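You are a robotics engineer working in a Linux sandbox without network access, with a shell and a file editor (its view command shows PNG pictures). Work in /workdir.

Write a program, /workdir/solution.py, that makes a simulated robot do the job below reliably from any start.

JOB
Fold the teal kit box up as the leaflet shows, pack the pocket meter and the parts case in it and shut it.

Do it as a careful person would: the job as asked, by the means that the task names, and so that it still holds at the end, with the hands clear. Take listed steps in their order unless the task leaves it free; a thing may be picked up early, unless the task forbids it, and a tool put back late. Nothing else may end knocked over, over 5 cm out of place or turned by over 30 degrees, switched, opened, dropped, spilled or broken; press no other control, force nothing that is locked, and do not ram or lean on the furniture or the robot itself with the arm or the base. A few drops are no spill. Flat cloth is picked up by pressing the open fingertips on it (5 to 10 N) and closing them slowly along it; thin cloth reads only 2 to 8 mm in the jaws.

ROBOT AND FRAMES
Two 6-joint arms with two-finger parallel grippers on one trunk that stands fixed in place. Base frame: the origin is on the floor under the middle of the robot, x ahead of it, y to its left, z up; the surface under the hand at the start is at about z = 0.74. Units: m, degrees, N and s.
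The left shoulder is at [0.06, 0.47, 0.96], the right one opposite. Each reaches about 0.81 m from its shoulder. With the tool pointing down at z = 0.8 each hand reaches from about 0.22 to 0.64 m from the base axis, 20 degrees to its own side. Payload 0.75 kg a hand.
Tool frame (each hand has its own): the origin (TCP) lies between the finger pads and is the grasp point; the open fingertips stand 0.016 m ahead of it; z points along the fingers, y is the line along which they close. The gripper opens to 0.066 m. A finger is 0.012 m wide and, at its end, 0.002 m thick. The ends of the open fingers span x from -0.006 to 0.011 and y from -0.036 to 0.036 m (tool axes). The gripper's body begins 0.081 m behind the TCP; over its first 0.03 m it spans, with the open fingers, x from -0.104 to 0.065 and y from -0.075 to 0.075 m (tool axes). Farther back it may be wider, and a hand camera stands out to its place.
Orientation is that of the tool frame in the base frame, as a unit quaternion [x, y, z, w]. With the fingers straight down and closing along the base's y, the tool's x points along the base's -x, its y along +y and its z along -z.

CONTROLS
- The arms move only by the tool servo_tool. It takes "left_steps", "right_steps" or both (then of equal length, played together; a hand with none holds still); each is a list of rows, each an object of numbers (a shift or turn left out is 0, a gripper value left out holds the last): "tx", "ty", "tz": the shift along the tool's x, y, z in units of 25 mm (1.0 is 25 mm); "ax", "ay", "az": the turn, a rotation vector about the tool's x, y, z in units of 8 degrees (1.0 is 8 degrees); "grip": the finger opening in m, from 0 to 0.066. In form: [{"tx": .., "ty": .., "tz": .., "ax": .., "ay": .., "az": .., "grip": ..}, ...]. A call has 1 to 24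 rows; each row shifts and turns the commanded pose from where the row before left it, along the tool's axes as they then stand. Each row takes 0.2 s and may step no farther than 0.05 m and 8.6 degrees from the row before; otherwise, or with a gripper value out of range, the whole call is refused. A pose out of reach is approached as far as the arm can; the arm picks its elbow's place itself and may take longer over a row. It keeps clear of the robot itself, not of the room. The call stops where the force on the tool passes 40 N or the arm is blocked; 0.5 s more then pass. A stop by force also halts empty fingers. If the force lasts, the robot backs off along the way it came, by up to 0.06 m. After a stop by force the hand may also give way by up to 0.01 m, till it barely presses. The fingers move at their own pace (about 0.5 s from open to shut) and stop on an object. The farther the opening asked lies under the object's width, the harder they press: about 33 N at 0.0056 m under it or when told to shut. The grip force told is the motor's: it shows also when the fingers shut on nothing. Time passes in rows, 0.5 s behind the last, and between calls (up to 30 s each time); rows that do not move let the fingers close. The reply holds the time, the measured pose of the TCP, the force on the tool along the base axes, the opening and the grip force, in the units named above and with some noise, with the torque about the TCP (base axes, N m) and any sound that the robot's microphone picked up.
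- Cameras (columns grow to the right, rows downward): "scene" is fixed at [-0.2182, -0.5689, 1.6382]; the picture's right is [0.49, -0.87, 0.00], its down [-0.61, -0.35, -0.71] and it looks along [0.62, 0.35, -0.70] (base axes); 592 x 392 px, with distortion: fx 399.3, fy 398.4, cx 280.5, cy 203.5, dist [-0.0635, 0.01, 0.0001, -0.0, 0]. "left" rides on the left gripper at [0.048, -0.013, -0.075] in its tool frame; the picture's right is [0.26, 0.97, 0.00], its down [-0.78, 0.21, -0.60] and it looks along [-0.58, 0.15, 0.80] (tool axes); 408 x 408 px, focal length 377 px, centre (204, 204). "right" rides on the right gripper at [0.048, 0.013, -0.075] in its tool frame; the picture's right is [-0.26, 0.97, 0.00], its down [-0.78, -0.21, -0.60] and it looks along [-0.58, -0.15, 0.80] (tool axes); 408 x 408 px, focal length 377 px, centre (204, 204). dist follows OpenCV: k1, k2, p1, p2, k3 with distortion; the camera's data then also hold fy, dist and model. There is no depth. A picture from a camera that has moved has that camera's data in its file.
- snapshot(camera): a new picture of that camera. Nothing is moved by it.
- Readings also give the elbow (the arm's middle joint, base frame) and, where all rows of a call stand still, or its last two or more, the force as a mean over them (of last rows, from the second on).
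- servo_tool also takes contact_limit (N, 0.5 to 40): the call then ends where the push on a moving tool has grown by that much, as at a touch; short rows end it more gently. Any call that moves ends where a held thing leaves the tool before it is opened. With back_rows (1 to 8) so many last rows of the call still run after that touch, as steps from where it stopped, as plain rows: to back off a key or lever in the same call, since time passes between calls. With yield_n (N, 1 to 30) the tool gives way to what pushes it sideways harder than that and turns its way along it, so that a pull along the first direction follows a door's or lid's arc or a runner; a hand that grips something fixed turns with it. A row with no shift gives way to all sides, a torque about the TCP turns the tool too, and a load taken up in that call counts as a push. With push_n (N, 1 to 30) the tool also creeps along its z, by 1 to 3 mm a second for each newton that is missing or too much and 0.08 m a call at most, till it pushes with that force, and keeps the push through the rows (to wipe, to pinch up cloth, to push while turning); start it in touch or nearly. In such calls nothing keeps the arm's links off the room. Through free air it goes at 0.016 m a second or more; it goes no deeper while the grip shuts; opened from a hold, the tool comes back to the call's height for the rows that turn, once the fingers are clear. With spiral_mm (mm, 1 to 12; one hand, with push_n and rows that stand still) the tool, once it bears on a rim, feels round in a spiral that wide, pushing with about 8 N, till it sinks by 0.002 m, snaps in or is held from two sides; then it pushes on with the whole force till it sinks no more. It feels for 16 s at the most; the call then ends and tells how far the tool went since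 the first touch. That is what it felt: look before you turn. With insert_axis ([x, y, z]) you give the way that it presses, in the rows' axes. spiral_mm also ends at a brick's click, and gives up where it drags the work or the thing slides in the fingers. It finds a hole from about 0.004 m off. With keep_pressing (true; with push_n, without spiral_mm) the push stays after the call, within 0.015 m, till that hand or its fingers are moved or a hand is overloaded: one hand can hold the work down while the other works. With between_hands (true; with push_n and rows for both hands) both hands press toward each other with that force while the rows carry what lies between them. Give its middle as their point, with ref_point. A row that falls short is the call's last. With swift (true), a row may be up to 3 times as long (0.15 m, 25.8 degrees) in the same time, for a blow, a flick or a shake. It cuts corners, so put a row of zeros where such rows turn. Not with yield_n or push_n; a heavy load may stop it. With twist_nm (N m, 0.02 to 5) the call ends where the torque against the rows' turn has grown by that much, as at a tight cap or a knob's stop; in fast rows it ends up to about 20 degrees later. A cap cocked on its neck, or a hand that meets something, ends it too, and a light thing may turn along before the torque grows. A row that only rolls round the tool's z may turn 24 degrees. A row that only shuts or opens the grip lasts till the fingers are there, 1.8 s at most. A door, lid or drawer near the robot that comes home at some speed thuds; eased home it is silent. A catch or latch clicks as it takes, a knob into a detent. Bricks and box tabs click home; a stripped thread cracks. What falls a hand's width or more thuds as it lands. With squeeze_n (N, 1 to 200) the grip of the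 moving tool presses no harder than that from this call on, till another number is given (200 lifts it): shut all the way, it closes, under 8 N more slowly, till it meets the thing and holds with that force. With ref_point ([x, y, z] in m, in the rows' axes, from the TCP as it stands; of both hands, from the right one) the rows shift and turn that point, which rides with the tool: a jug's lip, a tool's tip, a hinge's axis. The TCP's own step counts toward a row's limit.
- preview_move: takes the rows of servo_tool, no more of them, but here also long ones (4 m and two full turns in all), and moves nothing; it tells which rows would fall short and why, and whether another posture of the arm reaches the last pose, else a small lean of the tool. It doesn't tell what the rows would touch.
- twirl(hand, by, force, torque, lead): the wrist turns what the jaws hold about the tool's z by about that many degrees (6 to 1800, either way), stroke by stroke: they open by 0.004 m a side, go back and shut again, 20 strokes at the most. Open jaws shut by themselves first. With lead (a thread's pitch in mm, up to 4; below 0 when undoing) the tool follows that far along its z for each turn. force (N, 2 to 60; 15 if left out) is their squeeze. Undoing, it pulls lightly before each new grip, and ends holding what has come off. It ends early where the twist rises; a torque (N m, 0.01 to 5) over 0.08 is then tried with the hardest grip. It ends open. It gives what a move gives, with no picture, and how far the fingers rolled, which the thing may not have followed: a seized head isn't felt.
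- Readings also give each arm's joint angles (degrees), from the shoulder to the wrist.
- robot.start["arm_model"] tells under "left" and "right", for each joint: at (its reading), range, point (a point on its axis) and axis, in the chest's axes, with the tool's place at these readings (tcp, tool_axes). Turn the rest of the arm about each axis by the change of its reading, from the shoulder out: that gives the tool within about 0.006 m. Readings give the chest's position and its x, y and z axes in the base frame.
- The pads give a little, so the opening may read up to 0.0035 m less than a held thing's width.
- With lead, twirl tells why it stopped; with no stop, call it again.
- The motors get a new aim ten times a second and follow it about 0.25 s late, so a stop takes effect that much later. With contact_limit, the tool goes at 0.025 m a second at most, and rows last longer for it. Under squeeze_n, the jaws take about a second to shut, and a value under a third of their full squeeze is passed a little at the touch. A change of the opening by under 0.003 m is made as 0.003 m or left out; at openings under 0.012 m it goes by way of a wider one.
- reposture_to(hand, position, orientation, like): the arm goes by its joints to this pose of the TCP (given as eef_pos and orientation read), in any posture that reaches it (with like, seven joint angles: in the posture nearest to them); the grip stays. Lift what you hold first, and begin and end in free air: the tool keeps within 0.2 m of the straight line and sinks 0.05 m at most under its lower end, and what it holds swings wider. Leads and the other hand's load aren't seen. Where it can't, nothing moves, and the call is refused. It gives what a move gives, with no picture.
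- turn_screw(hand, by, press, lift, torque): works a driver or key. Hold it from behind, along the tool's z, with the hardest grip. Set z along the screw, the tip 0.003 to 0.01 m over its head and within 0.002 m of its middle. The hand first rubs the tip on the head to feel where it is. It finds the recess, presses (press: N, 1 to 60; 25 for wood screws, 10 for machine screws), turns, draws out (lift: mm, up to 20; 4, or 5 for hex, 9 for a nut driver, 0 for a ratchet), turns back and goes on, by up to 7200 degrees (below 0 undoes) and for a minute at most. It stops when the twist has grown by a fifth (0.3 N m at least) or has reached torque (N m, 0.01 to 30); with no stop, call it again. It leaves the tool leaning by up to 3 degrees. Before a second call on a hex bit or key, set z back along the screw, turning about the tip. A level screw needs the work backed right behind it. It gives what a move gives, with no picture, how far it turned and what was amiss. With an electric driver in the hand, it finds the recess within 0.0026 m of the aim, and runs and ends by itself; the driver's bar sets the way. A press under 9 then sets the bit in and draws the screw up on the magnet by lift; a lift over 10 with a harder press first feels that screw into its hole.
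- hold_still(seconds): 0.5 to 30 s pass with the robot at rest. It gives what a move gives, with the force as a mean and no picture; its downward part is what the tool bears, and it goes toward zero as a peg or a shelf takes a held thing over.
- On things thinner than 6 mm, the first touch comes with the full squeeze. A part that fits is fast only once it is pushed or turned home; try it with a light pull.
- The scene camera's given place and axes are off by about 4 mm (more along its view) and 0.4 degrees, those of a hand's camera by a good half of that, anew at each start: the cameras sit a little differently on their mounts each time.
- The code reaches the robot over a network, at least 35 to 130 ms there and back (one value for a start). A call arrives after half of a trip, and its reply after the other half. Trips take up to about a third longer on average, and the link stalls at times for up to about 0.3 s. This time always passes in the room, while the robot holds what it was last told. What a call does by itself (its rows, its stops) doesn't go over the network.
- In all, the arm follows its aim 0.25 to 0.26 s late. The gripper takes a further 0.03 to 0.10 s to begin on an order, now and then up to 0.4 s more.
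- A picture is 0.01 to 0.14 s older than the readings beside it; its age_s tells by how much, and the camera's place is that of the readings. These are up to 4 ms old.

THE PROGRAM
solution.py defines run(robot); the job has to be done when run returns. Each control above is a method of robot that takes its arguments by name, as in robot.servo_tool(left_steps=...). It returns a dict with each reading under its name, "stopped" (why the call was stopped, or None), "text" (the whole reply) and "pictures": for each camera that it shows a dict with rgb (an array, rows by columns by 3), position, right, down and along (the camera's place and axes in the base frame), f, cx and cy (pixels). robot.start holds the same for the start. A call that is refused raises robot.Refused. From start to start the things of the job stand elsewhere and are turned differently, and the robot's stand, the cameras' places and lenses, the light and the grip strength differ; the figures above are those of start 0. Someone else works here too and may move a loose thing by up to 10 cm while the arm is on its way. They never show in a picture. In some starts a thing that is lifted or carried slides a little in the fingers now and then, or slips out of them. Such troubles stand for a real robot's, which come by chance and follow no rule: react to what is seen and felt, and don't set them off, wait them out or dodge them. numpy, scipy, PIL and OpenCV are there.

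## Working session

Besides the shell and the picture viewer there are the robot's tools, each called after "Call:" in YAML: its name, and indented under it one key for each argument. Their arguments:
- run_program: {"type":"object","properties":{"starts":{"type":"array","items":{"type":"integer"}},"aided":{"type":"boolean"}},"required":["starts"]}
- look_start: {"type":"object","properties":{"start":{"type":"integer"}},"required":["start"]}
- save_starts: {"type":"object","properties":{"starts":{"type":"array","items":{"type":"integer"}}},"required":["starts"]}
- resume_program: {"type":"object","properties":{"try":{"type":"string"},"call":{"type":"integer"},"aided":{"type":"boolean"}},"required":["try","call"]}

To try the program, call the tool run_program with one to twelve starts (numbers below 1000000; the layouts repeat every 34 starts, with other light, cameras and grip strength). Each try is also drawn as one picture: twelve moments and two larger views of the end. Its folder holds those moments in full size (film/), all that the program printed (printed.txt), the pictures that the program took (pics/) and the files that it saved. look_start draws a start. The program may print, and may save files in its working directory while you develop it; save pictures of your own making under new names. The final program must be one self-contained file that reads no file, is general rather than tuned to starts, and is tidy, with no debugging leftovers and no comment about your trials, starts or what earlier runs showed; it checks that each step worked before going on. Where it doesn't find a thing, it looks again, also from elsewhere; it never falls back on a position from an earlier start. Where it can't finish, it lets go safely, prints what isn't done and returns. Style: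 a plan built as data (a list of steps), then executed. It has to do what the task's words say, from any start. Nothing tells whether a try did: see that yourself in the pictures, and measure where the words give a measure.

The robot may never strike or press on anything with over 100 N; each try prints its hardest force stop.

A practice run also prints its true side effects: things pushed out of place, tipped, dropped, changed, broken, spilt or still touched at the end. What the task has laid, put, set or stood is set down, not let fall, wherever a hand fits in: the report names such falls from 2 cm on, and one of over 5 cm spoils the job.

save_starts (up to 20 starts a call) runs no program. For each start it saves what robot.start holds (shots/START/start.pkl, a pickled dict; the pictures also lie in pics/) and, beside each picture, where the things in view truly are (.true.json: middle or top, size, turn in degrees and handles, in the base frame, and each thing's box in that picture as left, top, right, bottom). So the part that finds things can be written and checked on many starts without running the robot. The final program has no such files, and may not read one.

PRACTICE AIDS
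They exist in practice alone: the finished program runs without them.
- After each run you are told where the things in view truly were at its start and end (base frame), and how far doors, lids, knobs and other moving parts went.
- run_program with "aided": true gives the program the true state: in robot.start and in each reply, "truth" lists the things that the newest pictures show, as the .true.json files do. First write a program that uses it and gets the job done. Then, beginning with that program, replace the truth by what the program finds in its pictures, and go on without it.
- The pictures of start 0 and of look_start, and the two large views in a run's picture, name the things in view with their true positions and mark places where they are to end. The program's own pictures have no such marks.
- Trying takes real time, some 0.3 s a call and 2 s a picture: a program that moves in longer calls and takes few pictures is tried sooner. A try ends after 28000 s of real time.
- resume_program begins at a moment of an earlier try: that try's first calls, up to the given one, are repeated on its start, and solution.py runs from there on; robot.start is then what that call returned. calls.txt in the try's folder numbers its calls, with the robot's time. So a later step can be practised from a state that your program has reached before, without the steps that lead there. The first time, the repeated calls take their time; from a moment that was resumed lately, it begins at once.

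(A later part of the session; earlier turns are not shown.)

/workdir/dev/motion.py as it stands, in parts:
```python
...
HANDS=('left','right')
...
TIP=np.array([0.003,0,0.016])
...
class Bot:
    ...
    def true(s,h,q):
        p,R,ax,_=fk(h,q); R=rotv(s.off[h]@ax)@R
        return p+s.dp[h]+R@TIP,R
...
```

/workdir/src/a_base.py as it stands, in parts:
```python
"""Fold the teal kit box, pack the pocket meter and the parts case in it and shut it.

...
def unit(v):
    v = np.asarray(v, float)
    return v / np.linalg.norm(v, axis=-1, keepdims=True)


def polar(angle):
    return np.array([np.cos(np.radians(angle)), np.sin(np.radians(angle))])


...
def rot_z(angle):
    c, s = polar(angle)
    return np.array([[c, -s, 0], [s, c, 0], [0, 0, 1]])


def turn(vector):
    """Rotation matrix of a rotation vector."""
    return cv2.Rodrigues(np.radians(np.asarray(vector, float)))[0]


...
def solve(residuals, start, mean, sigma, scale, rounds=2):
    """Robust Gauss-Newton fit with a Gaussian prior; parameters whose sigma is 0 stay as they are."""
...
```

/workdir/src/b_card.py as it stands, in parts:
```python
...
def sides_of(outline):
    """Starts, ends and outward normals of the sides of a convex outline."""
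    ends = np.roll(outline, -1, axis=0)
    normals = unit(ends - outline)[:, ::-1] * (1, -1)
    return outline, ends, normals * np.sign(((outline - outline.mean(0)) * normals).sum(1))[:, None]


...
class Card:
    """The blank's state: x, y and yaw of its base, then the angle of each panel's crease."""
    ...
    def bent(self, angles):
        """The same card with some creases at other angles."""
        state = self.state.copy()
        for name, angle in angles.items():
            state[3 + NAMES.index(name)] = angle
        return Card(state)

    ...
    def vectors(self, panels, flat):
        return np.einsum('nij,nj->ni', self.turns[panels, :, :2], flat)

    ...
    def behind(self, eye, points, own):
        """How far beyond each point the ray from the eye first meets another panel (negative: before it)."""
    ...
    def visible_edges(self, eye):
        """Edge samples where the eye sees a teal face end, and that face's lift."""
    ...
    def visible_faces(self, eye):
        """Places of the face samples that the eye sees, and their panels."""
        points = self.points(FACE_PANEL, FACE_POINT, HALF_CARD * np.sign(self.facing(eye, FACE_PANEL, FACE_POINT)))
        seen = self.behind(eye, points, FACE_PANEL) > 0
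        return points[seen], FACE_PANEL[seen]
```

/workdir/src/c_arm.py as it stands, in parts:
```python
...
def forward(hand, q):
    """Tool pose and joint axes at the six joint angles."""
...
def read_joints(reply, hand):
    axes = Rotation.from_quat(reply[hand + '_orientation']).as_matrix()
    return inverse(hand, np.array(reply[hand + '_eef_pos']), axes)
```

```bash
cd /workdir; for r in 039 044 046 047 051; do echo "#### $r"; cat runs/${r}_start0/out.txt | sed 's/| box.*\] -\?1[0-9][0-9].0/|/; s/ F \[[^]]*\]//' | cut -c1-150 | grep -v 'hold\|dragged' | tail -22; done
```

```text
#### 039
#40 touch l tip [-105.7 45.7 2.4] err [-0.2 -1.6 3.4] 0.8d w61.6 | 0 
#41 lifted l tip [-91.3 45.8 36.0] err [3.7 0.3 0.4] 1.8d w61.6 | 0 rs=42
#42 off l tip [-117.8 44.5 27.4] err [-0.2 -1.4 0.9] 0.4d w60.1 | 0 rs=16
#45 swept l tip [-52.1 49.3 29.7] err [2.7 -0.7 1.1] 1.0d w12.1 | 0 rbe=-7 rfe=-7 rs=139
#46 dwelt 5 l tip [-50.5 49.0 28.1] err [4.2 -1.0 -0.5] 1.1d w12.5 | 0 rbe=-17 rfe=-17 rs=142
#47 rest l tip [-80.1 49.8 40.0] err [0.8 -0.1 1.4] 0.4d w40.2 | 0 rbe=-3 rfe=-3 rs=82
#49 dwelt 10 l tip [-48.6 49.5 28.7] err [6.2 -0.5 0.1] 1.3d w12.5 | 0 rbe=-20 rfe=-20 rs=143
#50 rest l tip [-79.7 49.1 40.1] err [1.2 -0.8 1.5] 0.5d w40.2 | 0 rbe=-7 rfe=-7 rs=85
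#52 dwelt 20 l tip [-47.3 49.4 27.9] err [7.4 -0.5 -0.8] 1.4d w12.5 | 0 rbe=-24 rfe=-24 rs=145
#53 rest l tip [-80.2 48.3 39.4] err [0.7 -0.6 0.8] 0.6d w41.0 | 0 rbe=-10 rfe=-10 rs=86
#55 dwelt 30 l tip [-47.8 48.1 27.3] err [6.9 -0.9 -1.4] 1.6d w11.3 | 0 rbe=-25 rfe=-25 rs=145
#58 done l tip [-80.8 48.0 89.7] err [0.0 -0.9 1.1] 0.2d w40.6 | 0 rbe=-11 rfe=-11 rs=86
#81 touch l tip [104.7 50.7 1.8] err [-0.8 0.7 2.7] 1.1d w60.8 | 0 rbe=-11 rfe=-11 rs=86
#82 lifted l tip [75.7 40.3 30.0] err [-21.1 -6.1 -4.9] 3.5d w59.7 | 0 ls=10 rbe=-11 rfe=-11 rs=86
#83 slipped l tip [120.9 43.5 27.0] err [1.6 -1.5 0.4] 0.4d w59.7 | 0 ls=10 rbe=-11 rfe=-11 rs=86
#85 touch l tip [104.0 43.2 2.8] err [-4.3 -2.1 3.8] 1.3d w60.8 | 0 ls=11 rbe=-11 rfe=-11 rs=86
#86 lifted l tip [81.6 43.6 36.8] err [-9.9 -0.0 0.8] 2.4d w60.5 | 0 ls=59 rbe=-11 rfe=-11 rs=86
#87 off l tip [113.9 45.5 25.1] err [-0.2 0.4 -1.4] 0.3d w59.7 | 0 ls=26 rbe=-11 rfe=-11 rs=86
#90 swept l tip [49.2 48.5 31.4] err [-5.5 -0.6 2.7] 1.3d w10.9 | 0 lbe=-7 lfe=-7 ls=139 rbe=-11 rfe=-11 rs=86
#91 dwelt 30 l tip [45.3 48.4 26.1] err [-9.3 -0.7 -2.6] 1.7d w11.3 | 0 lbe=-33 lfe=-33 ls=148 rbe=-11 rfe=-11 rs=86
#94 done l tip [81.1 48.5 92.7] err [0.3 -0.1 4.1] 0.2d w40.2 | 0 lbe=-15 lfe=-15 ls=88 rbe=-11 rfe=-11 rs=86
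#110  l tip [-50.3 302.4 141.5] err [-0.3 -0.6 1.5] 0.5d w65.9 | 0 lbe=-15 lfe=-15 ls=88 rbe=-11 rfe=-11 rs=86
#### 044
#173 touch l tip [-0.3 163.6 4.5] err [-0.3 -0.8 2.1] 0.8d w50.3 | 0 lbe=90 lfe=90 ls=89 rbe=90 rfe=91 rs=87
#174 lifted l tip [0.6 144.7 60.8] err [0.9 -1.3 0.1] 0.7d w50.7 | 0 fw=22 iw=12 lbe=90 lfe=90 ls=89 rbe=90 rfe=91 rs=87 wt=13
#175 off l tip [0.7 174.0 28.1] err [0.7 -0.4 -0.8] 0.4d w49.9 | 0 fw=4 iw=-1 lbe=90 lfe=90 ls=89 rbe=90 rfe=91 rs=87 wt=-1
#177 touch l tip [-0.5 163.2 4.4] err [-0.5 -1.3 2.0] 0.8d w50.3 | 0 fw=4 iw=-1 lbe=90 lfe=90 ls=89 rbe=90 rfe=91 rs=87 wt=-1
#178 lifted l tip [0.5 142.6 60.7] err [1.0 -2.8 0.2] 0.6d w50.3 | 0 fw=27 iw=9 lbe=90 lfe=90 ls=89 rbe=90 rfe=91 rs=87 wt=10
#179 off l tip [-0.9 175.6 27.7] err [-0.9 1.2 -1.2] 0.3d w49.9 | 0 fw=6 lbe=90 lfe=90 ls=89 rbe=90 rfe=91 rs=87
#182 beside l tip [-0.7 205.8 2.6] err [-0.7 0.8 -0.4] 0.3d w0.0 | 0 fw=6 lbe=90 lfe=90 ls=89 rbe=90 rfe=91 rs=87
#183 upright l tip [-2.5 94.9 71.1] err [-0.6 -1.2 0.2] 0.6d w47.2 | 0 fw=90 iw=6 lbe=90 lfe=90 ls=89 rbe=90 rfe=91 rs=87 wt=8
#184 level l tip [-2.8 72.5 39.2] err [-0.8 -0.6 -1.5] 0.3d w48.0 | 0 fw=89 iw=11 lbe=90 lfe=90 ls=89 rbe=90 rfe=91 rs=87 wt=66
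   hands near 8
#187 rolled 140 l tip [3.1 70.2 26.4] err [5.1 -1.1 2.4] 1.1d w32.8 | 0 fw=91 iw=37 lbe=90 lfe=90 ls=90 rbe=90 rfe=93 rs=90 wt=98
   hands near 7
#190 down l tip [-3.4 70.5 5.3] err [-1.5 -2.5 0.8] 0.3d w34.7 | 0 fw=90 iw=51 lbe=90 lfe=90 ls=90 rbe=90 rfe=93 rs=90 wt=98
#193 pinched l tip [-3.8 82.7 4.6] err [-0.8 -2.4 0.1] 0.4d w8.2 | 0 fw=90 iw=110 lbe=90 lfe=90 ls=90 rbe=90 rfe=93 rs=90 wt=70
#196 open l tip [-3.4 84.3 5.0] err [-0.5 -0.7 0.5] 0.1d w30.4 | 0 fw=90 iw=109 lbe=90 lfe=90 ls=90 rbe=90 rfe=93 rs=90 wt=70
#199 up l tip [-2.2 83.9 75.0] err [0.8 -1.2 0.5] 0.3d w30.4 | 0 fw=90 iw=109 lbe=90 lfe=90 ls=90 rbe=90 rfe=93 rs=90 wt=70
#202  r tip [-2.4 -23.9 98.0] err [0.4 2.2 2.8] 0.7d w0.0 | 0 fw=90 iw=108 lbe=90 lfe=90 ls=90 rbe=90 rfe=93 rs=90 wt=70
#### 046
#196 start l tip [-3.5 84.3 4.9] err [-0.6 -0.7 0.4] 0.1d w30.4 | 0 fw=90 iw=109 lbe=90 lfe=90 ls=90 rbe=90 rfe=93 rs=90 wt=70
#198 light l tip [-4.1 82.4 5.3] err [-2.1 -1.6 -2.2] 0.1d w9.0 | 0 fw=90 iw=109 lbe=90 lfe=90 ls=90 rbe=90 rfe=93 rs=90 wt=71
3.0
#199 pressed l tip [-4.0 82.3 3.0] err [-2.0 -1.7 -0.5] 0.1d w9.4 | 0 fw=90 iw=101 lbe=90 lfe=90 ls=90 rbe=90 rfe=93 rs=90 wt=79
3.5
#200 open l tip [-3.7 83.6 2.9] err [-1.7 -0.5 -1.6] 0.2d w30.0 | 0 fw=90 iw=100 lbe=90 lfe=90 ls=90 rbe=90 rfe=93 rs=90 wt=79
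#203 up l tip [-2.0 83.5 75.0] err [-0.0 -0.5 0.5] 0.2d w30.0 | 0 fw=90 iw=100 lbe=90 lfe=90 ls=90 rbe=90 rfe=93 rs=90 wt=79
#206  r tip [-1.9 -24.4 96.6] err [0.9 1.7 1.4] 0.5d w0.0 | 0 fw=90 iw=100 lbe=90 lfe=90 ls=90 rbe=90 rfe=93 rs=90 wt=79
#### 047
   tight fly -11
   hands near 4
#209 above l tip [0.3 82.0 56.3] err [0.3 1.0 -0.7] 0.4d w50.3 | 0 fw=90 iw=100 lbe=90 lfe=90 ls=90 rbe=90 rfe=93 rs=90 wt=79
   >> ['heard: click, click']
#210 press 4 l tip [-0.5 82.2 53.0] err [-0.5 1.2 0.7] 0.3d w49.9 | 0 fw=90 iw=98 lbe=90 lfe=90 ls=90 rbe=90 rfe=93 rs=90 wt=81
#211 press 8 l tip [0.2 80.6 52.9] err [0.2 -0.4 1.2] 0.2d w50.3 | 0 fw=90 iw=98 lbe=90 lfe=90 ls=90 rbe=90 rfe=93 rs=90 wt=81
#212 press 12 l tip [0.2 80.6 52.9] err [0.2 -0.4 1.9] 0.2d w50.3 | 0 fw=90 iw=98 lbe=90 lfe=90 ls=90 rbe=90 rfe=93 rs=90 wt=81
#213 press 16 l tip [0.2 80.8 52.4] err [0.2 -0.2 2.1] 0.2d w50.3 | 0 fw=90 iw=93 lbe=90 lfe=90 ls=90 rbe=90 rfe=93 rs=90 wt=86
#214 press 20 l tip [0.2 80.7 51.8] err [0.2 -0.3 2.1] 0.2d w50.3 | 0 fw=90 iw=91 lbe=90 lfe=90 ls=90 rbe=90 rfe=93 rs=90 wt=88
   hands near -23
#### 051
#228 lifted r tip [-0.1 -243.3 172.1] err [-1.3 3.3 0.6] 0.5d w49.9 | 0 ld=4
#229 off r tip [0.5 -324.6 29.5] err [0.5 -0.2 0.6] 0.2d w49.9 | 0 ld=4
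#232 beside r tip [1.8 -338.9 18.6] err [1.8 -0.6 2.4] 0.4d w39.0 | 0 ld=4
#233 scooped r tip [-0.3 -288.8 104.1] err [-0.3 -0.2 -1.1] 0.2d w39.8 | 0 bw=8 ld=17
#234 upright r tip [3.5 -86.6 229.8] err [3.5 -4.0 1.1] 0.7d w2.0 | 0 bw=64 ld=33 lf=-5
#238 out r tip [-0.9 -255.9 226.8] err [-0.8 0.5 -0.1] 0.3d w39.8 | 0 bw=28 ld=15
#241 wing astride r tip [112.9 -217.8 110.0] err [-0.1 0.2 0.5] 0.2d w49.9 | 0 bw=28 ld=15
#242 gripped r tip [113.3 -217.5 109.7] err [0.3 0.6 0.2] 0.3d w2.0 | 0 bw=30 ld=11
#243 turned r tip [60.7 -201.2 129.8] err [-1.3 0.9 -0.5] 1.8d w2.0 | 0 bw=28 llw=116 ld=11 lf=-5
#244 dwelt r tip [59.8 -201.8 129.7] err [-2.2 0.3 -0.6] 1.2d w2.0 | 0 bw=29 llw=116 ld=10 lf=-6
#247 out r tip [91.6 -242.2 167.2] err [0.0 -0.3 -0.0] 0.3d w29.6 | 0 bw=28 llw=67 ld=11 lf=-1
#250 wing astride r tip [-113.5 -223.1 104.0] err [-0.5 -0.9 -0.2] 0.1d w49.9 | 0 bw=23 llw=67 ld=10 lf=-1
#251 gripped r tip [-112.9 -222.3 102.9] err [0.1 -0.1 -1.4] 0.2d w2.0 | 0 bw=26 llw=67 ld=12 lf=-1
#252 turned r tip [-71.9 -208.2 123.3] err [-4.4 -1.3 -2.3] 2.5d w2.0 | 0 bw=34 llw=67 ld=2 lf=-27 rlw=117
#253 dwelt r tip [-71.2 -207.9 124.0] err [-2.6 -0.9 -1.6] 1.5d w2.0 | 0 bw=36 llw=67 ld=-2 lf=-26 rlw=119
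#256 out r tip [-94.2 -248.6 160.9] err [-0.6 0.5 -0.1] 0.3d w30.0 | 0 bw=27 llw=67 ld=4 lf=-12 rlw=68
#259 flap astride r tip [-0.9 -283.1 115.5] err [-0.9 -0.5 -0.7] 0.2d w65.9 | 0 bw=27 llw=67 ld=4 lf=-12 rlw=68
#260 gripped r tip [-1.1 -282.2 115.5] err [-1.1 0.4 -0.8] 0.3d w2.0 | 0 bw=25 llw=67 ld=5 lf=-12 rlw=68
#261 turned r tip [2.4 -280.8 31.0] err [1.3 4.1 1.9] 1.4d w2.0 | 0 llw=67 ld=4 lf=-12 rlw=68
#262 dwelt r tip [2.7 -281.4 30.1] err [1.7 4.5 1.1] 1.3d w2.0 | 0 llw=67 ld=4 lf=-12 rlw=68
#265 out r tip [1.2 -237.6 172.2] err [-0.8 2.1 1.2] 0.7d w29.6 | 0 bw=6 llw=67 ld=7 lf=-12 rlw=68
#266  l tip [-1.5 8.5 2.6] err [-1.4 3.4 -0.4] 1.0d w65.9 | 0 bw=6 llw=67 ld=7 lf=82 rlw=68
```

```bash
cd /workdir; cat > src/d_eyes.py <<'E'
# ---------------------------------------------------------------- pictures
# A hand's error: 6 joint offsets, a shift of the whole arm, and the shift and turn of its camera's mount.

ERROR_SIGMA = np.r_[0.8, 0.7, 0.7, 2.5, 1.5, 3.0, [0.002] * 3, [0.0004] * 3, [0.3] * 3]
MOUNT = slice(9, 12)
SLACK_SIGMA = np.r_[[0.0007] * 3, [0.2] * 3]        # what the error model leaves open in one posture
TEAL_CHROMA = 0.31
# Outlines (x, z in mm) of the finger beside the camera and of the one opposite.
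FINGERS = {1: np.array([(-4.0, -8), (-1.5, 15.5), (8.5, 15.5), (15.5, -5)]),
           -1: np.array([(-6.5, -8), (-1.5, 15.5), (8.5, 15.5), (15.5, -5)])}
Camera = namedtuple('Camera', 'eye axes')
Matches = namedtuple('Matches', 'samples lift pixels normals')


def true_tool(hand, q, error):
    """Where the fingers' ends really are at these readings, and the tool's axes."""
    chain = forward(hand, q + error[:6])
    return chain.tcp + error[6:9] + chain.axes @ TIP, chain.axes


def sample(image, pixels, outside=np.nan, order=1):
    return map_coordinates(image, [pixels[..., 1], pixels[..., 0]], order=order, cval=outside, output=float)


def steepest_fall(image, pixels, normals, reach):
    """The place along each normal where the image falls most, and by how much."""
    steps = np.arange(-reach - 1, reach + 1.1, 0.5)
    profile = sample(image, pixels[:, None] + normals[:, None] * steps[:, None])
    fall, steps = np.nan_to_num(profile[:, :-4] - profile[:, 4:]), steps[2:-2]
    best = np.clip((fall * (1 - 0.4 * (steps / reach) ** 2)).argmax(1), 1, len(steps) - 2)
    before, peak, after = (fall[np.arange(len(best)), best + k] for k in (-1, 0, 1))
    offset = steps[best] + 0.25 * np.clip((before - after) / np.minimum(before - 2 * peak + after, -1e-6), -2, 2)
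    return pixels + normals * offset[:, None], peak


def chroma(rgb):
    """Green against red, and blue against green."""
    red, green, blue = np.moveaxis(rgb, -1, 0)
    return (green - red) / (green + red + 10), (blue - green) / (blue + green + 10)


class Picture:
    """A white-balanced picture as maps of the job's colours, with its camera."""

    def __init__(self, data, hand=None, q=None):
        self.hand, self.q = hand, q
        self.focal = np.array([data['f'], data.get('fy', data['f'])])
        self.middle = np.array([data['cx'], data['cy']]) - 0.5
        self.distortion = data.get('dist', (0, 0))[:2]
        axes = Rotation.from_matrix(np.array([data['right'], data['down'], data['along']]).T).as_matrix()
        self.camera = Camera(np.array(data['position'], float), axes)
        rgb = cv2.GaussianBlur(data['rgb'].astype(np.float32), (0, 0), 0.6) + 0.5
        if hand:
            chain = forward(hand, q)
            self.mount = Camera((self.camera.eye - chain.tcp) @ chain.axes - TIP, chain.axes.T @ axes)
            grey = rgb[250:330, 0:20] if hand == 'right' else rgb[250:330, -20:]        # the black finger
            dark = 2.2 * np.median(grey)
        else:
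            grey, dark = rgb, 0.45 * np.median(rgb)
        white = np.median(grey / grey[..., 1:2], axis=(0, 1))
        neutral = (np.hypot(*chroma(rgb / white)) < 0.12) & (rgb.mean(2) > dark) & (rgb.max(2) < 250)
        if neutral.sum() > 8000:
            white = np.median(rgb[neutral] / rgb[neutral][:, 1:2], axis=0)
        self.rgb = rgb / white
        self.light = self.rgb.max(2) / dark
        self.green, self.blue = chroma(self.rgb)
        self.teal = self.green / TEAL_CHROMA
        robot = ((self.light < 1) & (self.teal < 0.45)).astype(np.uint8)
        robot = cv2.morphologyEx(robot, cv2.MORPH_OPEN, np.ones((7, 7)))
        self.clear = 1 - cv2.dilate(robot, np.ones((9, 9) if hand else (3, 3)))
        is_teal = np.clip(2.5 * self.teal - 0.75, 0, 1) * (abs(self.blue - 0.02) < 0.1)
        self.votes = (is_teal - 0.5) * self.clear

    def placed(self, error, slack=np.zeros(6)):
        """The hand's camera, given that hand's error."""
        tip, axes = true_tool(self.hand, self.q, error)
        axes = turn(slack[3:]) @ axes @ turn(error[12:])
        return Camera(tip + slack[:3] + axes @ (self.mount.eye + error[MOUNT]), axes @ self.mount.axes)

    def project(self, points, camera=None):
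        eye, axes = camera or self.camera
        local = (points - eye) @ axes
        flat = local[..., :2] / np.maximum(local[..., 2:], 1e-3)
        square = np.minimum((flat ** 2).sum(-1, keepdims=True), 2)
        return flat * (1 + self.distortion[0] * square + self.distortion[1] * square ** 2) * self.focal + self.middle

    def from_above(self, image, xs, ys, z):
        """A map of the picture laid out on a level plane, with rows along x and columns along y."""
        grid = np.stack([*np.meshgrid(xs, ys, indexing='ij'), np.full((len(xs), len(ys)), z)], -1)
        return sample(image, self.project(grid), 0)

    def normals(self, points, outward, along, camera):
        """Pixels of edge points and the edge's outward normals in the picture."""
        pixels = self.project(points, camera)
        tangent = unit(self.project(points + along * 0.001, camera) - pixels + 1e-9)
        normal = self.project(points + outward * 0.001, camera) - pixels
        return pixels, unit(normal - tangent * (normal * tangent).sum(1)[:, None] + 1e-9)

    def edges(self, card, camera, reach):
        """The card's edges in view: their matches within reach, and which of them were found."""
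        samples, lift = card.visible_edges(camera.eye)
        panels, outward = EDGE_PANEL[samples], EDGE_NORMAL[samples]
        pixels, normals = self.normals(card.points(panels, EDGE_POINT[samples], lift), card.vectors(panels, outward),
                                       card.vectors(panels, outward[:, ::-1] * (1, -1)), camera)
        shown = sample(self.clear, pixels, 0, 0) > 0
        pixels, fall = steepest_fall(self.teal, pixels[shown], normals[shown], reach)
        found = (fall > 0.22) & (sample(self.clear, pixels, 0, 0) > 0)
        return Matches(samples[shown], lift[shown], pixels, normals[shown]), found

    def misfit(self, card, camera, matches):
        points = card.points(EDGE_PANEL[matches.samples], EDGE_POINT[matches.samples], matches.lift)
        return ((self.project(points, camera) - matches.pixels) * matches.normals).sum(1)

    def mount_shift(self, width):
        """The shift of the camera on its mount, from where the picture shows the open fingers."""
        points, outward, along = [], [], []
        for side, outline in FINGERS.items():
            for start, end in zip(outline, outline[1:]):
                way = unit(end - start)
                for x, z in np.linspace(start + way, end - way, 12) / 1000:
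                    points.append((x, -side * SIDE[self.hand] * width / 2, z))
                    along.append((way[0], 0, way[1]))
                    outward.append((-way[1], 0, way[0]))
        points, shift = np.array(points) - TIP, np.zeros(3)
        darkness = -np.clip(self.light, 0, 1.6)

        def camera(moved):
            return Camera(self.mount.eye + moved, self.mount.axes)

        for reach in (24, 16, 10, 5, 3):
            pixels, normals = self.normals(points, np.array(outward), np.array(along), camera(shift))
            pixels, fall = steepest_fall(darkness, pixels, normals, reach)
            shift = solve(lambda s: ((self.project(points, camera(s)) - pixels) * normals).sum(1)[fall > 0.2],
                          shift, np.zeros(3), np.full(3, 0.003), reach / 4)
        self.finger_matches = pixels[fall > 0.2], np.flatnonzero(fall > 0.2)
        return shift


E
cat > dev/fing.py <<'E'
import pickle
for f in ('a_base','b_card','c_arm','d_eyes'): exec(open(f'/workdir/src/{f}.py').read())
np.set_printoptions(precision=2,suppress=True,linewidth=200)
P=[]
for k in range(20):
    s=pickle.load(open(f'shots/{k}/start.pkl','rb'))
    for h in HANDS: P.append((Picture(s['pictures'][h],h,read_joints(s,h)),s[h+'_gripper_width']))
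for it in range(4):
    S=np.array([p.mount_shift(w) for p,w in P]); mean={h:S[i::2].mean(0) for i,h in enumerate(HANDS)}
    m=(mean['left']*[1,-1,1]+mean['right'])/2
    print('mean',mean['left']*1000,mean['right']*1000,'sd',S.std(0)*1000)
    pts=[[] for _ in range(6)]
    for (p,w),sh in zip(P,S):
        sh=sh-m*[1,-SIDE[p.hand],1]
        for px,i in zip(*p.finger_matches):
            side=1 if i<36 else -1; ray=p.mount.axes@np.r_[(px-p.middle)/p.focal,1]; e=p.mount.eye+sh+TIP
            X=e+ray*(-side*SIDE[p.hand]*w/2-e[1])/ray[1]; pts[i//12].append(X[[0,2]]*1000)
    L=[]
    for q in pts:
        vx,vy,x,y=cv2.fitLine(np.float32(q),cv2.DIST_HUBER,0,.01,.01).ravel(); L.append(np.cross([x,y,1],[x+vx,y+vy,1])); print('  %.2f'%np.median(abs(np.c_[q,np.ones(len(q))]@L[-1])),end='')
    X=lambda a,b:(lambda v:v[:2]/v[2])(np.cross(a,b))
    for side,l in ((1,L[:3]),(-1,L[3:])): FINGERS[side]=np.array([X(l[0],[0,1,8]),X(l[0],l[1]),X(l[1],l[2]),X(l[2],[0,1,5])]); print(side,FINGERS[side].round(1).tolist(),end=' ')
    print()
print((S*1000).round(1)[[0,1,14,15,24,25]], abs(S).max(0)*1000)
E
python3 dev/fing.py
```

```text
mean [-0.69  0.16  0.57] [-0.37 -0.23 -0.48] sd [1.9  1.5  2.44]
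  0.10  0.16  0.16  0.11  0.08  0.141 [[-2.8, -8.0], [-0.5, 15.0], [9.3, 14.6], [16.5, -5.0]] -1 [[-6.2, -8.0], [-1.2, 15.8], [8.6, 15.9], [15.4, -5.0]] 
mean [-0.15 -0.02  0.54] [ 0.15 -0.04 -0.51] sd [1.83 1.47 2.45]
  0.12  0.20  0.08  0.12  0.12  0.081 [[-2.7, -8.0], [-0.6, 15.0], [9.4, 14.5], [16.5, -5.0]] -1 [[-6.3, -8.0], [-1.2, 15.8], [8.7, 15.9], [15.3, -5.0]] 
mean [-0.15 -0.03  0.54] [ 0.15 -0.04 -0.51] sd [1.83 1.47 2.45]
  0.12  0.21  0.08  0.12  0.12  0.071 [[-2.7, -8.0], [-0.6, 15.0], [9.4, 14.6], [16.5, -5.0]] -1 [[-6.2, -8.0], [-1.2, 15.8], [8.7, 15.9], [15.3, -5.0]] 
mean [-0.15 -0.03  0.53] [ 0.15 -0.04 -0.52] sd [1.83 1.47 2.45]
  0.12  0.21  0.09  0.12  0.12  0.071 [[-2.7, -8.0], [-0.6, 15.0], [9.4, 14.6], [16.5, -5.0]] -1 [[-6.2, -8.0], [-1.2, 15.8], [8.7, 15.9], [15.3, -5.0]] 
[[-0.9  1.6  1.4]
 [-0.8 -0.5  1.5]
 [-0.2  0.7  0.2]
 [-2.   1.2 -0.6]
 [-0.1 -3.1  0.1]
 [ 2.9 -2.1 -2.8]] [4.82 3.63 7.62]
```

```bash
cd /workdir; python3 - <<'E'
import re
s=open('src/d_eyes.py').read()
s=re.sub(r"FINGERS = \{.*?\}\n","FINGERS = {1: np.array([(-2.7, -8), (-0.6, 15.0), (9.4, 14.6), (16.5, -5)]),\n           -1: np.array([(-6.2, -8), (-1.2, 15.8), (8.7, 15.9), (15.3, -5)])}\n",s,flags=re.S)
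s=s.replace("(24, 16, 10, 5, 3)","(32, 20, 10, 5, 3)").replace("        self.finger_matches = pixels[fall > 0.2], np.flatnonzero(fall > 0.2)\n","")
open('src/d_eyes.py','w').write(s)
E
cat > src/e_find.py <<'E'
# ---------------------------------------------------------------- finding things

Item = namedtuple('Item', 'half_size radius colour')
ITEMS = {'pocket meter': Item(np.array([0.026, 0.049]), 0.005, lambda p: (p.blue < -0.25) & (abs(p.green) < 0.17)),
         'parts case': Item(np.array([0.0255, 0.0465]), 0.002, lambda p: (p.blue > 0.14) & (p.green < -0.07))}
ITEM_HEIGHT = 0.017
Sighting = namedtuple('Sighting', 'card found shown')       # edge samples found and shown, for each panel


def only(matches, chosen):
    return Matches(*(field[chosen] for field in matches))


def hanging_on(names):
    """Which panels move when these creases bend."""
    moved = set(names)
    for name, panel in PANELS.items():
        if panel.parent in moved:
            moved.add(name)
    return np.array([name in moved for name in NAMES])


def silhouette(card, eye):
    """Points that must look teal from the eye and points just around them that must not, with their signs."""
    faces = card.visible_faces(eye)[0][::3]
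    samples, lift = card.visible_edges(eye)
    ring = card.points(EDGE_PANEL[samples], EDGE_POINT[samples] + EDGE_NORMAL[samples] * 12, lift)[::2]
    ring = ring[np.isinf(card.behind(eye, ring, np.full(len(ring), -1)))]
    return np.r_[faces, ring], np.r_[np.ones(len(faces)), -np.ones(len(ring))]


def search_card(card, pictures, span, yaw_span, step):
    """The card moved to where its silhouette fits the pictures best, and the share of points that agree."""
    shifts = np.mgrid[-span:span + 1e-6:step, -span:span + 1e-6:step, 0:1].reshape(3, -1).T
    yaws = np.arange(-yaw_span, yaw_span + 1e-6, step * 300)
    scores, count = np.zeros((len(yaws), len(shifts))), 0
    for picture in pictures:
        points, signs = silhouette(card, picture.camera.eye)
        count += len(signs)
        for i, yaw in enumerate(yaws):
            moved = (points - card.centre) @ rot_z(yaw).T + card.centre + shifts[:, None]
            scores[i] += sample(picture.votes, picture.project(moved), 0, 0) @ signs
    i, k = np.unravel_index(scores.argmax(), scores.shape)
    return card.placed(card.state[:3] + (*shifts[k, :2], yaws[i])), 2 * scores[i, k] / max(count, 1)


def register(picture, card):
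    """Matches of the card's edges in a picture whose camera may be some degrees off, or None."""
    eye, axes = picture.camera
    points, signs = silhouette(card, eye)
    turns = np.mgrid[-9:9.1:1.5, -9:9.1:1.5, -9:9.1:3].reshape(3, -1).T
    scores = [sample(picture.votes, picture.project(points, Camera(eye, axes @ turn(v))), 0, 0) @ signs for v in turns]
    shift = np.r_[0, 0, 0, turns[np.argmax(scores)]]

    def camera(x):
        return Camera(eye + x[:3], axes @ turn(x[3:]))

    for reach in (16, 12, 8, 5, 3, 2):
        matches, found = picture.edges(card, camera(shift), reach)
        matches = only(matches, found)
        shift = solve(lambda x: picture.misfit(card, camera(x), matches), shift, np.zeros(6),
                      np.r_[[0.02] * 3, [6] * 3], reach / 4)
    return matches if found.sum() > max(50, 0.6 * len(found)) else None


def calibrate(views, card, mounts):
    """Both hands' errors and the card's place from (picture, matches) pairs, and each picture's misfit in pixels."""
    size = len(ERROR_SIGMA)
    errors = np.zeros((2, size))
    errors[:, MOUNT] = [mounts[hand] for hand in HANDS]
    mean = np.r_[card.state[:3], errors.ravel(), np.zeros(6 * len(views))]
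    sigma = np.r_[0.02, 0.02, 3, ERROR_SIGMA, ERROR_SIGMA, np.tile(SLACK_SIGMA, len(views))]

    def unpack(x):
        return card.placed(x[:3]), dict(zip(HANDS, x[3:3 + 2 * size].reshape(2, -1))), x[3 + 2 * size:].reshape(-1, 6)

    def misfits(x):
        placed, errors, slacks = unpack(x)
        return [picture.misfit(placed, picture.placed(errors[picture.hand], slack), matches)
                for (picture, matches), slack in zip(views, slacks)]

    x = mean
    for scale in (20, 5, 1.5, 1):
        x = solve(lambda x: np.concatenate(misfits(x)), x, mean, sigma, scale, 1)
    placed, errors, slacks = unpack(x)
    strain = [max(np.median(abs(misfit)) / 0.6, max(abs(slack / SLACK_SIGMA)) / 4) for misfit, slack in zip(misfits(x), slacks)]
    return placed, errors, np.array(strain)


def fit_card(picture, error, card, sigma, reaches, ignore=None):
    """The card's state fitted to the edges in a hand's picture; the picture's camera is refined with it."""
    size = len(card.state)
    x = mean = np.r_[card.state, np.zeros(6)]
    for reach in reaches:
        matches, found = picture.edges(Card(x[:size]), picture.placed(error, x[size:]), reach)
        if ignore is not None:
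            kept = ~ignore[EDGE_PANEL[matches.samples]]
            matches, found = only(matches, kept), found[kept]
        good = only(matches, found)
        x = solve(lambda x: picture.misfit(Card(x[:size]), picture.placed(error, x[size:]), good),
                  x, mean, np.r_[sigma, SLACK_SIGMA], max(1, reach / 4), 1)
    card, picture.camera = Card(x[:size]), picture.placed(error, x[size:])
    found &= abs(picture.misfit(card, picture.camera, matches)) < 1.5
    panels = EDGE_PANEL[matches.samples]
    return Sighting(card, *(np.bincount(chosen, minlength=len(NAMES)) for chosen in (panels[found], panels)))


def likeness(picture, card, ignore):
    """How well the card explains the picture: edges found speak for it, missing edges and faces against it."""
    matches, found = picture.edges(card, picture.camera, 3)
    points, panels = card.visible_faces(picture.camera.eye)
    bare = sample(picture.votes, picture.project(points), 0, 0) < -0.25
    return (found - 0.4)[~ignore[EDGE_PANEL[matches.samples]]].sum() - 0.5 * bare[(panels > 0) & ~ignore[panels]].sum()


def track(picture, error, card, scans):
    """The card in a hand's picture.  Each scan lists alternative angles of some creases that may have moved."""
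    moving = [{name for angles in scan for name in angles} for scan in scans]
    loose = set().union(*moving)
    creases = np.array([0 if name == 'base' or name.startswith('tab') else 8 if name in loose else 1.5 for name in NAMES])
    sigma = np.r_[0.01, 0.01, 3, creases]
    card = fit_card(picture, error, card, sigma * np.r_[1, 1, 1, np.zeros(len(NAMES))], (16, 10, 6), hanging_on(loose)).card
    for k, scan in enumerate(scans):
        later = hanging_on(set().union(*moving[k + 1:]))
        card = max([card] + [card.bent(angles) for angles in scan], key=lambda c: likeness(picture, c, later))
    return fit_card(picture, error, card, sigma, (6, 4, 3, 2))


def item_blobs(picture, name):
    """Patches of an item's colour on the table, the most alike in size first: their poses and outlines."""
    xs, ys = np.arange(0.15, 0.75, 0.002), np.arange(-0.7, 0.7, 0.002)
    colour = (ITEMS[name].colour(picture) & (picture.light > 0.7)).astype(np.float32)
    mask = (picture.from_above(colour, xs, ys, TABLE + ITEM_HEIGHT) > 0.3).astype(np.uint8)
    blobs = []
    for contour in cv2.findContours(cv2.dilate(mask, np.ones((5, 5))), cv2.RETR_EXTERNAL, cv2.CHAIN_APPROX_NONE)[0]:
        corners = cv2.boxPoints(cv2.minAreaRect(contour))[:, ::-1] * 0.002 + (xs[0], ys[0])
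        short, long = sorted(np.diff(corners[:3], axis=0), key=np.linalg.norm)
        size = np.linalg.norm([short, long], axis=1) - 0.008
        if size[1] > 0.03:
            pose = np.r_[corners.mean(0), np.degrees(np.arctan2(-long[0], long[1]))]
            blobs.append((abs(size - 2 * ITEMS[name].half_size).sum(), pose, corners))
    return [blob[1:] for blob in sorted(blobs, key=lambda blob: blob[0])]


def item_points(name, pose, margin=0.0):
    """Points round an item's rounded corners, at its foot and at its top."""
    half, radius, _ = ITEMS[name]
    ways = polar(np.arange(11.25, 360, 22.5)).T
    outline = (np.sign(ways) * (half - radius) + ways * (radius + margin)) @ rot_z(pose[2])[:2, :2].T + pose[:2]
    return np.array([(*point, TABLE + z) for z in (0.004, ITEM_HEIGHT) for point in outline])


def fit_item(picture, name):
    """An item's x, y and yaw (of its short side) if the picture shows all of it, else None."""
    ways = polar(np.arange(0, 360, 10))
    rows, columns = np.nonzero(cv2.medianBlur((ITEMS[name].colour(picture) & (picture.light > 0.7)).astype(np.uint8), 3))
    coloured = np.c_[columns, rows]
    for pose, corners in item_blobs(picture, name)[:3]:
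        border = picture.project(np.c_[corners, np.full(4, TABLE + ITEM_HEIGHT)])
        starts, _, normals = sides_of(border)
        own = coloured[((starts * normals).sum(1) - coloured @ normals.T).min(1) > 0]
        if len(own) < 100:
            continue
        extent = (own @ ways).max(0) + 0.5

        def misfit(x):
            return (picture.project(item_points(name, x)) @ ways).max(0) - extent

        pose = solve(misfit, pose, pose, np.array([0.02, 0.02, 20]), 2, 4)
        if np.percentile(abs(misfit(pose)), 80) * np.linalg.norm(picture.camera.eye - (*pose[:2], TABLE)) / picture.focal[0] < 0.0035:
            return pose
    return None


E
cat > dev/t_scene.py <<'E'
import pickle,json,time
for f in ('a_base','b_card','c_arm','d_eyes','e_find'): exec(open(f'/workdir/src/{f}.py').read())
np.set_printoptions(precision=1,suppress=True,linewidth=200)
for k in range(20):
    s=pickle.load(open(f'shots/{k}/start.pkl','rb')); T={}
    for cam in ('scene','left','right'):
        for t in json.load(open(f'shots/{k}/pics/000_{cam}.true.json'))['things']: T[t['name']]=t
    t0=time.time(); p=Picture(s['pictures']['scene']); c=Card(np.r_[0.42,0.02,0,np.zeros(len(NAMES))])
    c,sc=search_card(c,[p],0.24,60,0.016); c,sc=search_card(c,[p],0.02,6,0.004); b=T['teal kit box']
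    out=f"{k} {sc:.2f} {(c.centre-b['centre'])[:2]*1000} {c.yaw-(b['yaw']%360-180):.1f} {time.time()-t0:.1f}s"
    for n in ITEMS:
        bl=item_blobs(p,n); out+=' | '+str([int(np.linalg.norm(x[0][:2]-T[n]['centre'][:2])*1000) if n in T else -1 for x in bl])
    for h,n in zip(HANDS,ITEMS):
        q=Picture(s['pictures'][h],h,read_joints(s,h)); f=fit_item(q,n); g=s['pictures'][h]['rgb']; g=g[250:330,0:20] if h=='right' else g[250:330,-20:]
        out+=' | dark%.2f '%(g.max(2)<70).mean()+('-' if f is None else f"{(f[:2]-T[n]['centre'][:2])*1000} {(f[2]-T[n]['yaw']+90)%180-90:.0f}")
    print(out)
E
python3 dev/t_scene.py
```

```text
0 0.94 [2. 4.] 0.2 1.8s | [17, 331] | [37] | dark0.76 [ 7.7 18.2] 5 | dark0.81 -
1 0.88 [ 6. 22.] 1.4 1.7s | [17] | [51] | dark0.76 - | dark0.82 -
2 0.80 [7. 0.] -1.0 1.7s | [30, 367] | [35] | dark0.73 - | dark0.89 -
3 0.76 [ 6. 10.] -1.2 1.7s | [3] | [] | dark0.90 - | dark0.94 -
4 0.91 [ 3. -9.] -0.6 1.8s | [6] | [4] | dark0.81 - | dark0.81 [24.  -1.1] -3
5 0.56 [  2. -14.] -1.0 1.8s | [8] | [8] | dark0.77 [-13.8 -13. ] 7 | dark0.79 -
6 0.96 [ 6. -4.] -1.4 1.9s | [37] | [3] | dark0.79 - | dark0.74 -
7 0.90 [-5. -7.] -0.8 1.6s | [16] | [47] | dark0.76 - | dark0.89 -
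8 0.92 [-1.  7.] 0.2 1.7s | [48] | [5] | dark0.83 - | dark0.64 -
9 0.58 [24. 24.] 9.0 1.9s | [] | [11] | dark0.75 - | dark0.74 -
10 0.90 [11. -1.] -1.0 1.5s | [18, 1132] | [50] | dark0.78 - | dark0.85 -
11 0.87 [-5.  7.] 0.4 1.5s | [25] | [39] | dark0.72 - | dark0.76 -
12 0.99 [ 2. -1.] 0.8 1.5s | [36] | [6] | dark0.91 [4.1 9.8] -2 | dark0.70 -
13 0.98 [ 0. 11.] -0.8 1.9s | [16] | [5] | dark0.83 - | dark0.76 -
14 0.98 [-5.  5.] -0.0 2.2s | [18] | [5] | dark0.83 - | dark0.88 -
15 0.72 [14. -2.] -0.0 2.1s | [] | [6] | dark0.83 [18.5  9.3] -4 | dark0.86 -
16 0.97 [2. 7.] -0.2 2.0s | [24] | [22] | dark0.81 - | dark0.83 -
17 0.91 [11. 15.] -0.0 2.1s | [27] | [2] | dark0.83 [7.4 0.9] 0 | dark0.84 -
18 0.69 [-1. -5.] -1.2 2.2s | [] | [11] | dark0.83 [-11.9  -1.1] 2 | dark0.86 -
19 0.89 [ 4. 17.] 0.2 1.4s | [36] | [34] | dark0.83 - | dark0.60 -
```

```bash
cd /workdir; python3 - <<'E'
import cv2,numpy as np
A=[cv2.imread(f'shots/{k}/pics/000_{h}.png')[:,::s].max(2).astype('f4') for k in range(20) for h,s in (('left',-1),('right',1))]
M=np.max(A,0); d=cv2.distanceTransform((M<62).astype('u1'),cv2.DIST_L2,3); 
for sl in (slice(0,204),slice(204,408)): print(np.unravel_index(d[:,sl].argmax(),d[:,sl].shape),d[:,sl].max())
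cv2.imwrite('view/a.png',np.hstack([np.clip(M*2,0,255),np.clip(np.mean(A,0)*4,0,255)]).astype('u1'))
E
```

```text
(np.int64(366), np.int64(0)) 41.479317
(np.int64(133), np.int64(194)) 26.775106
```

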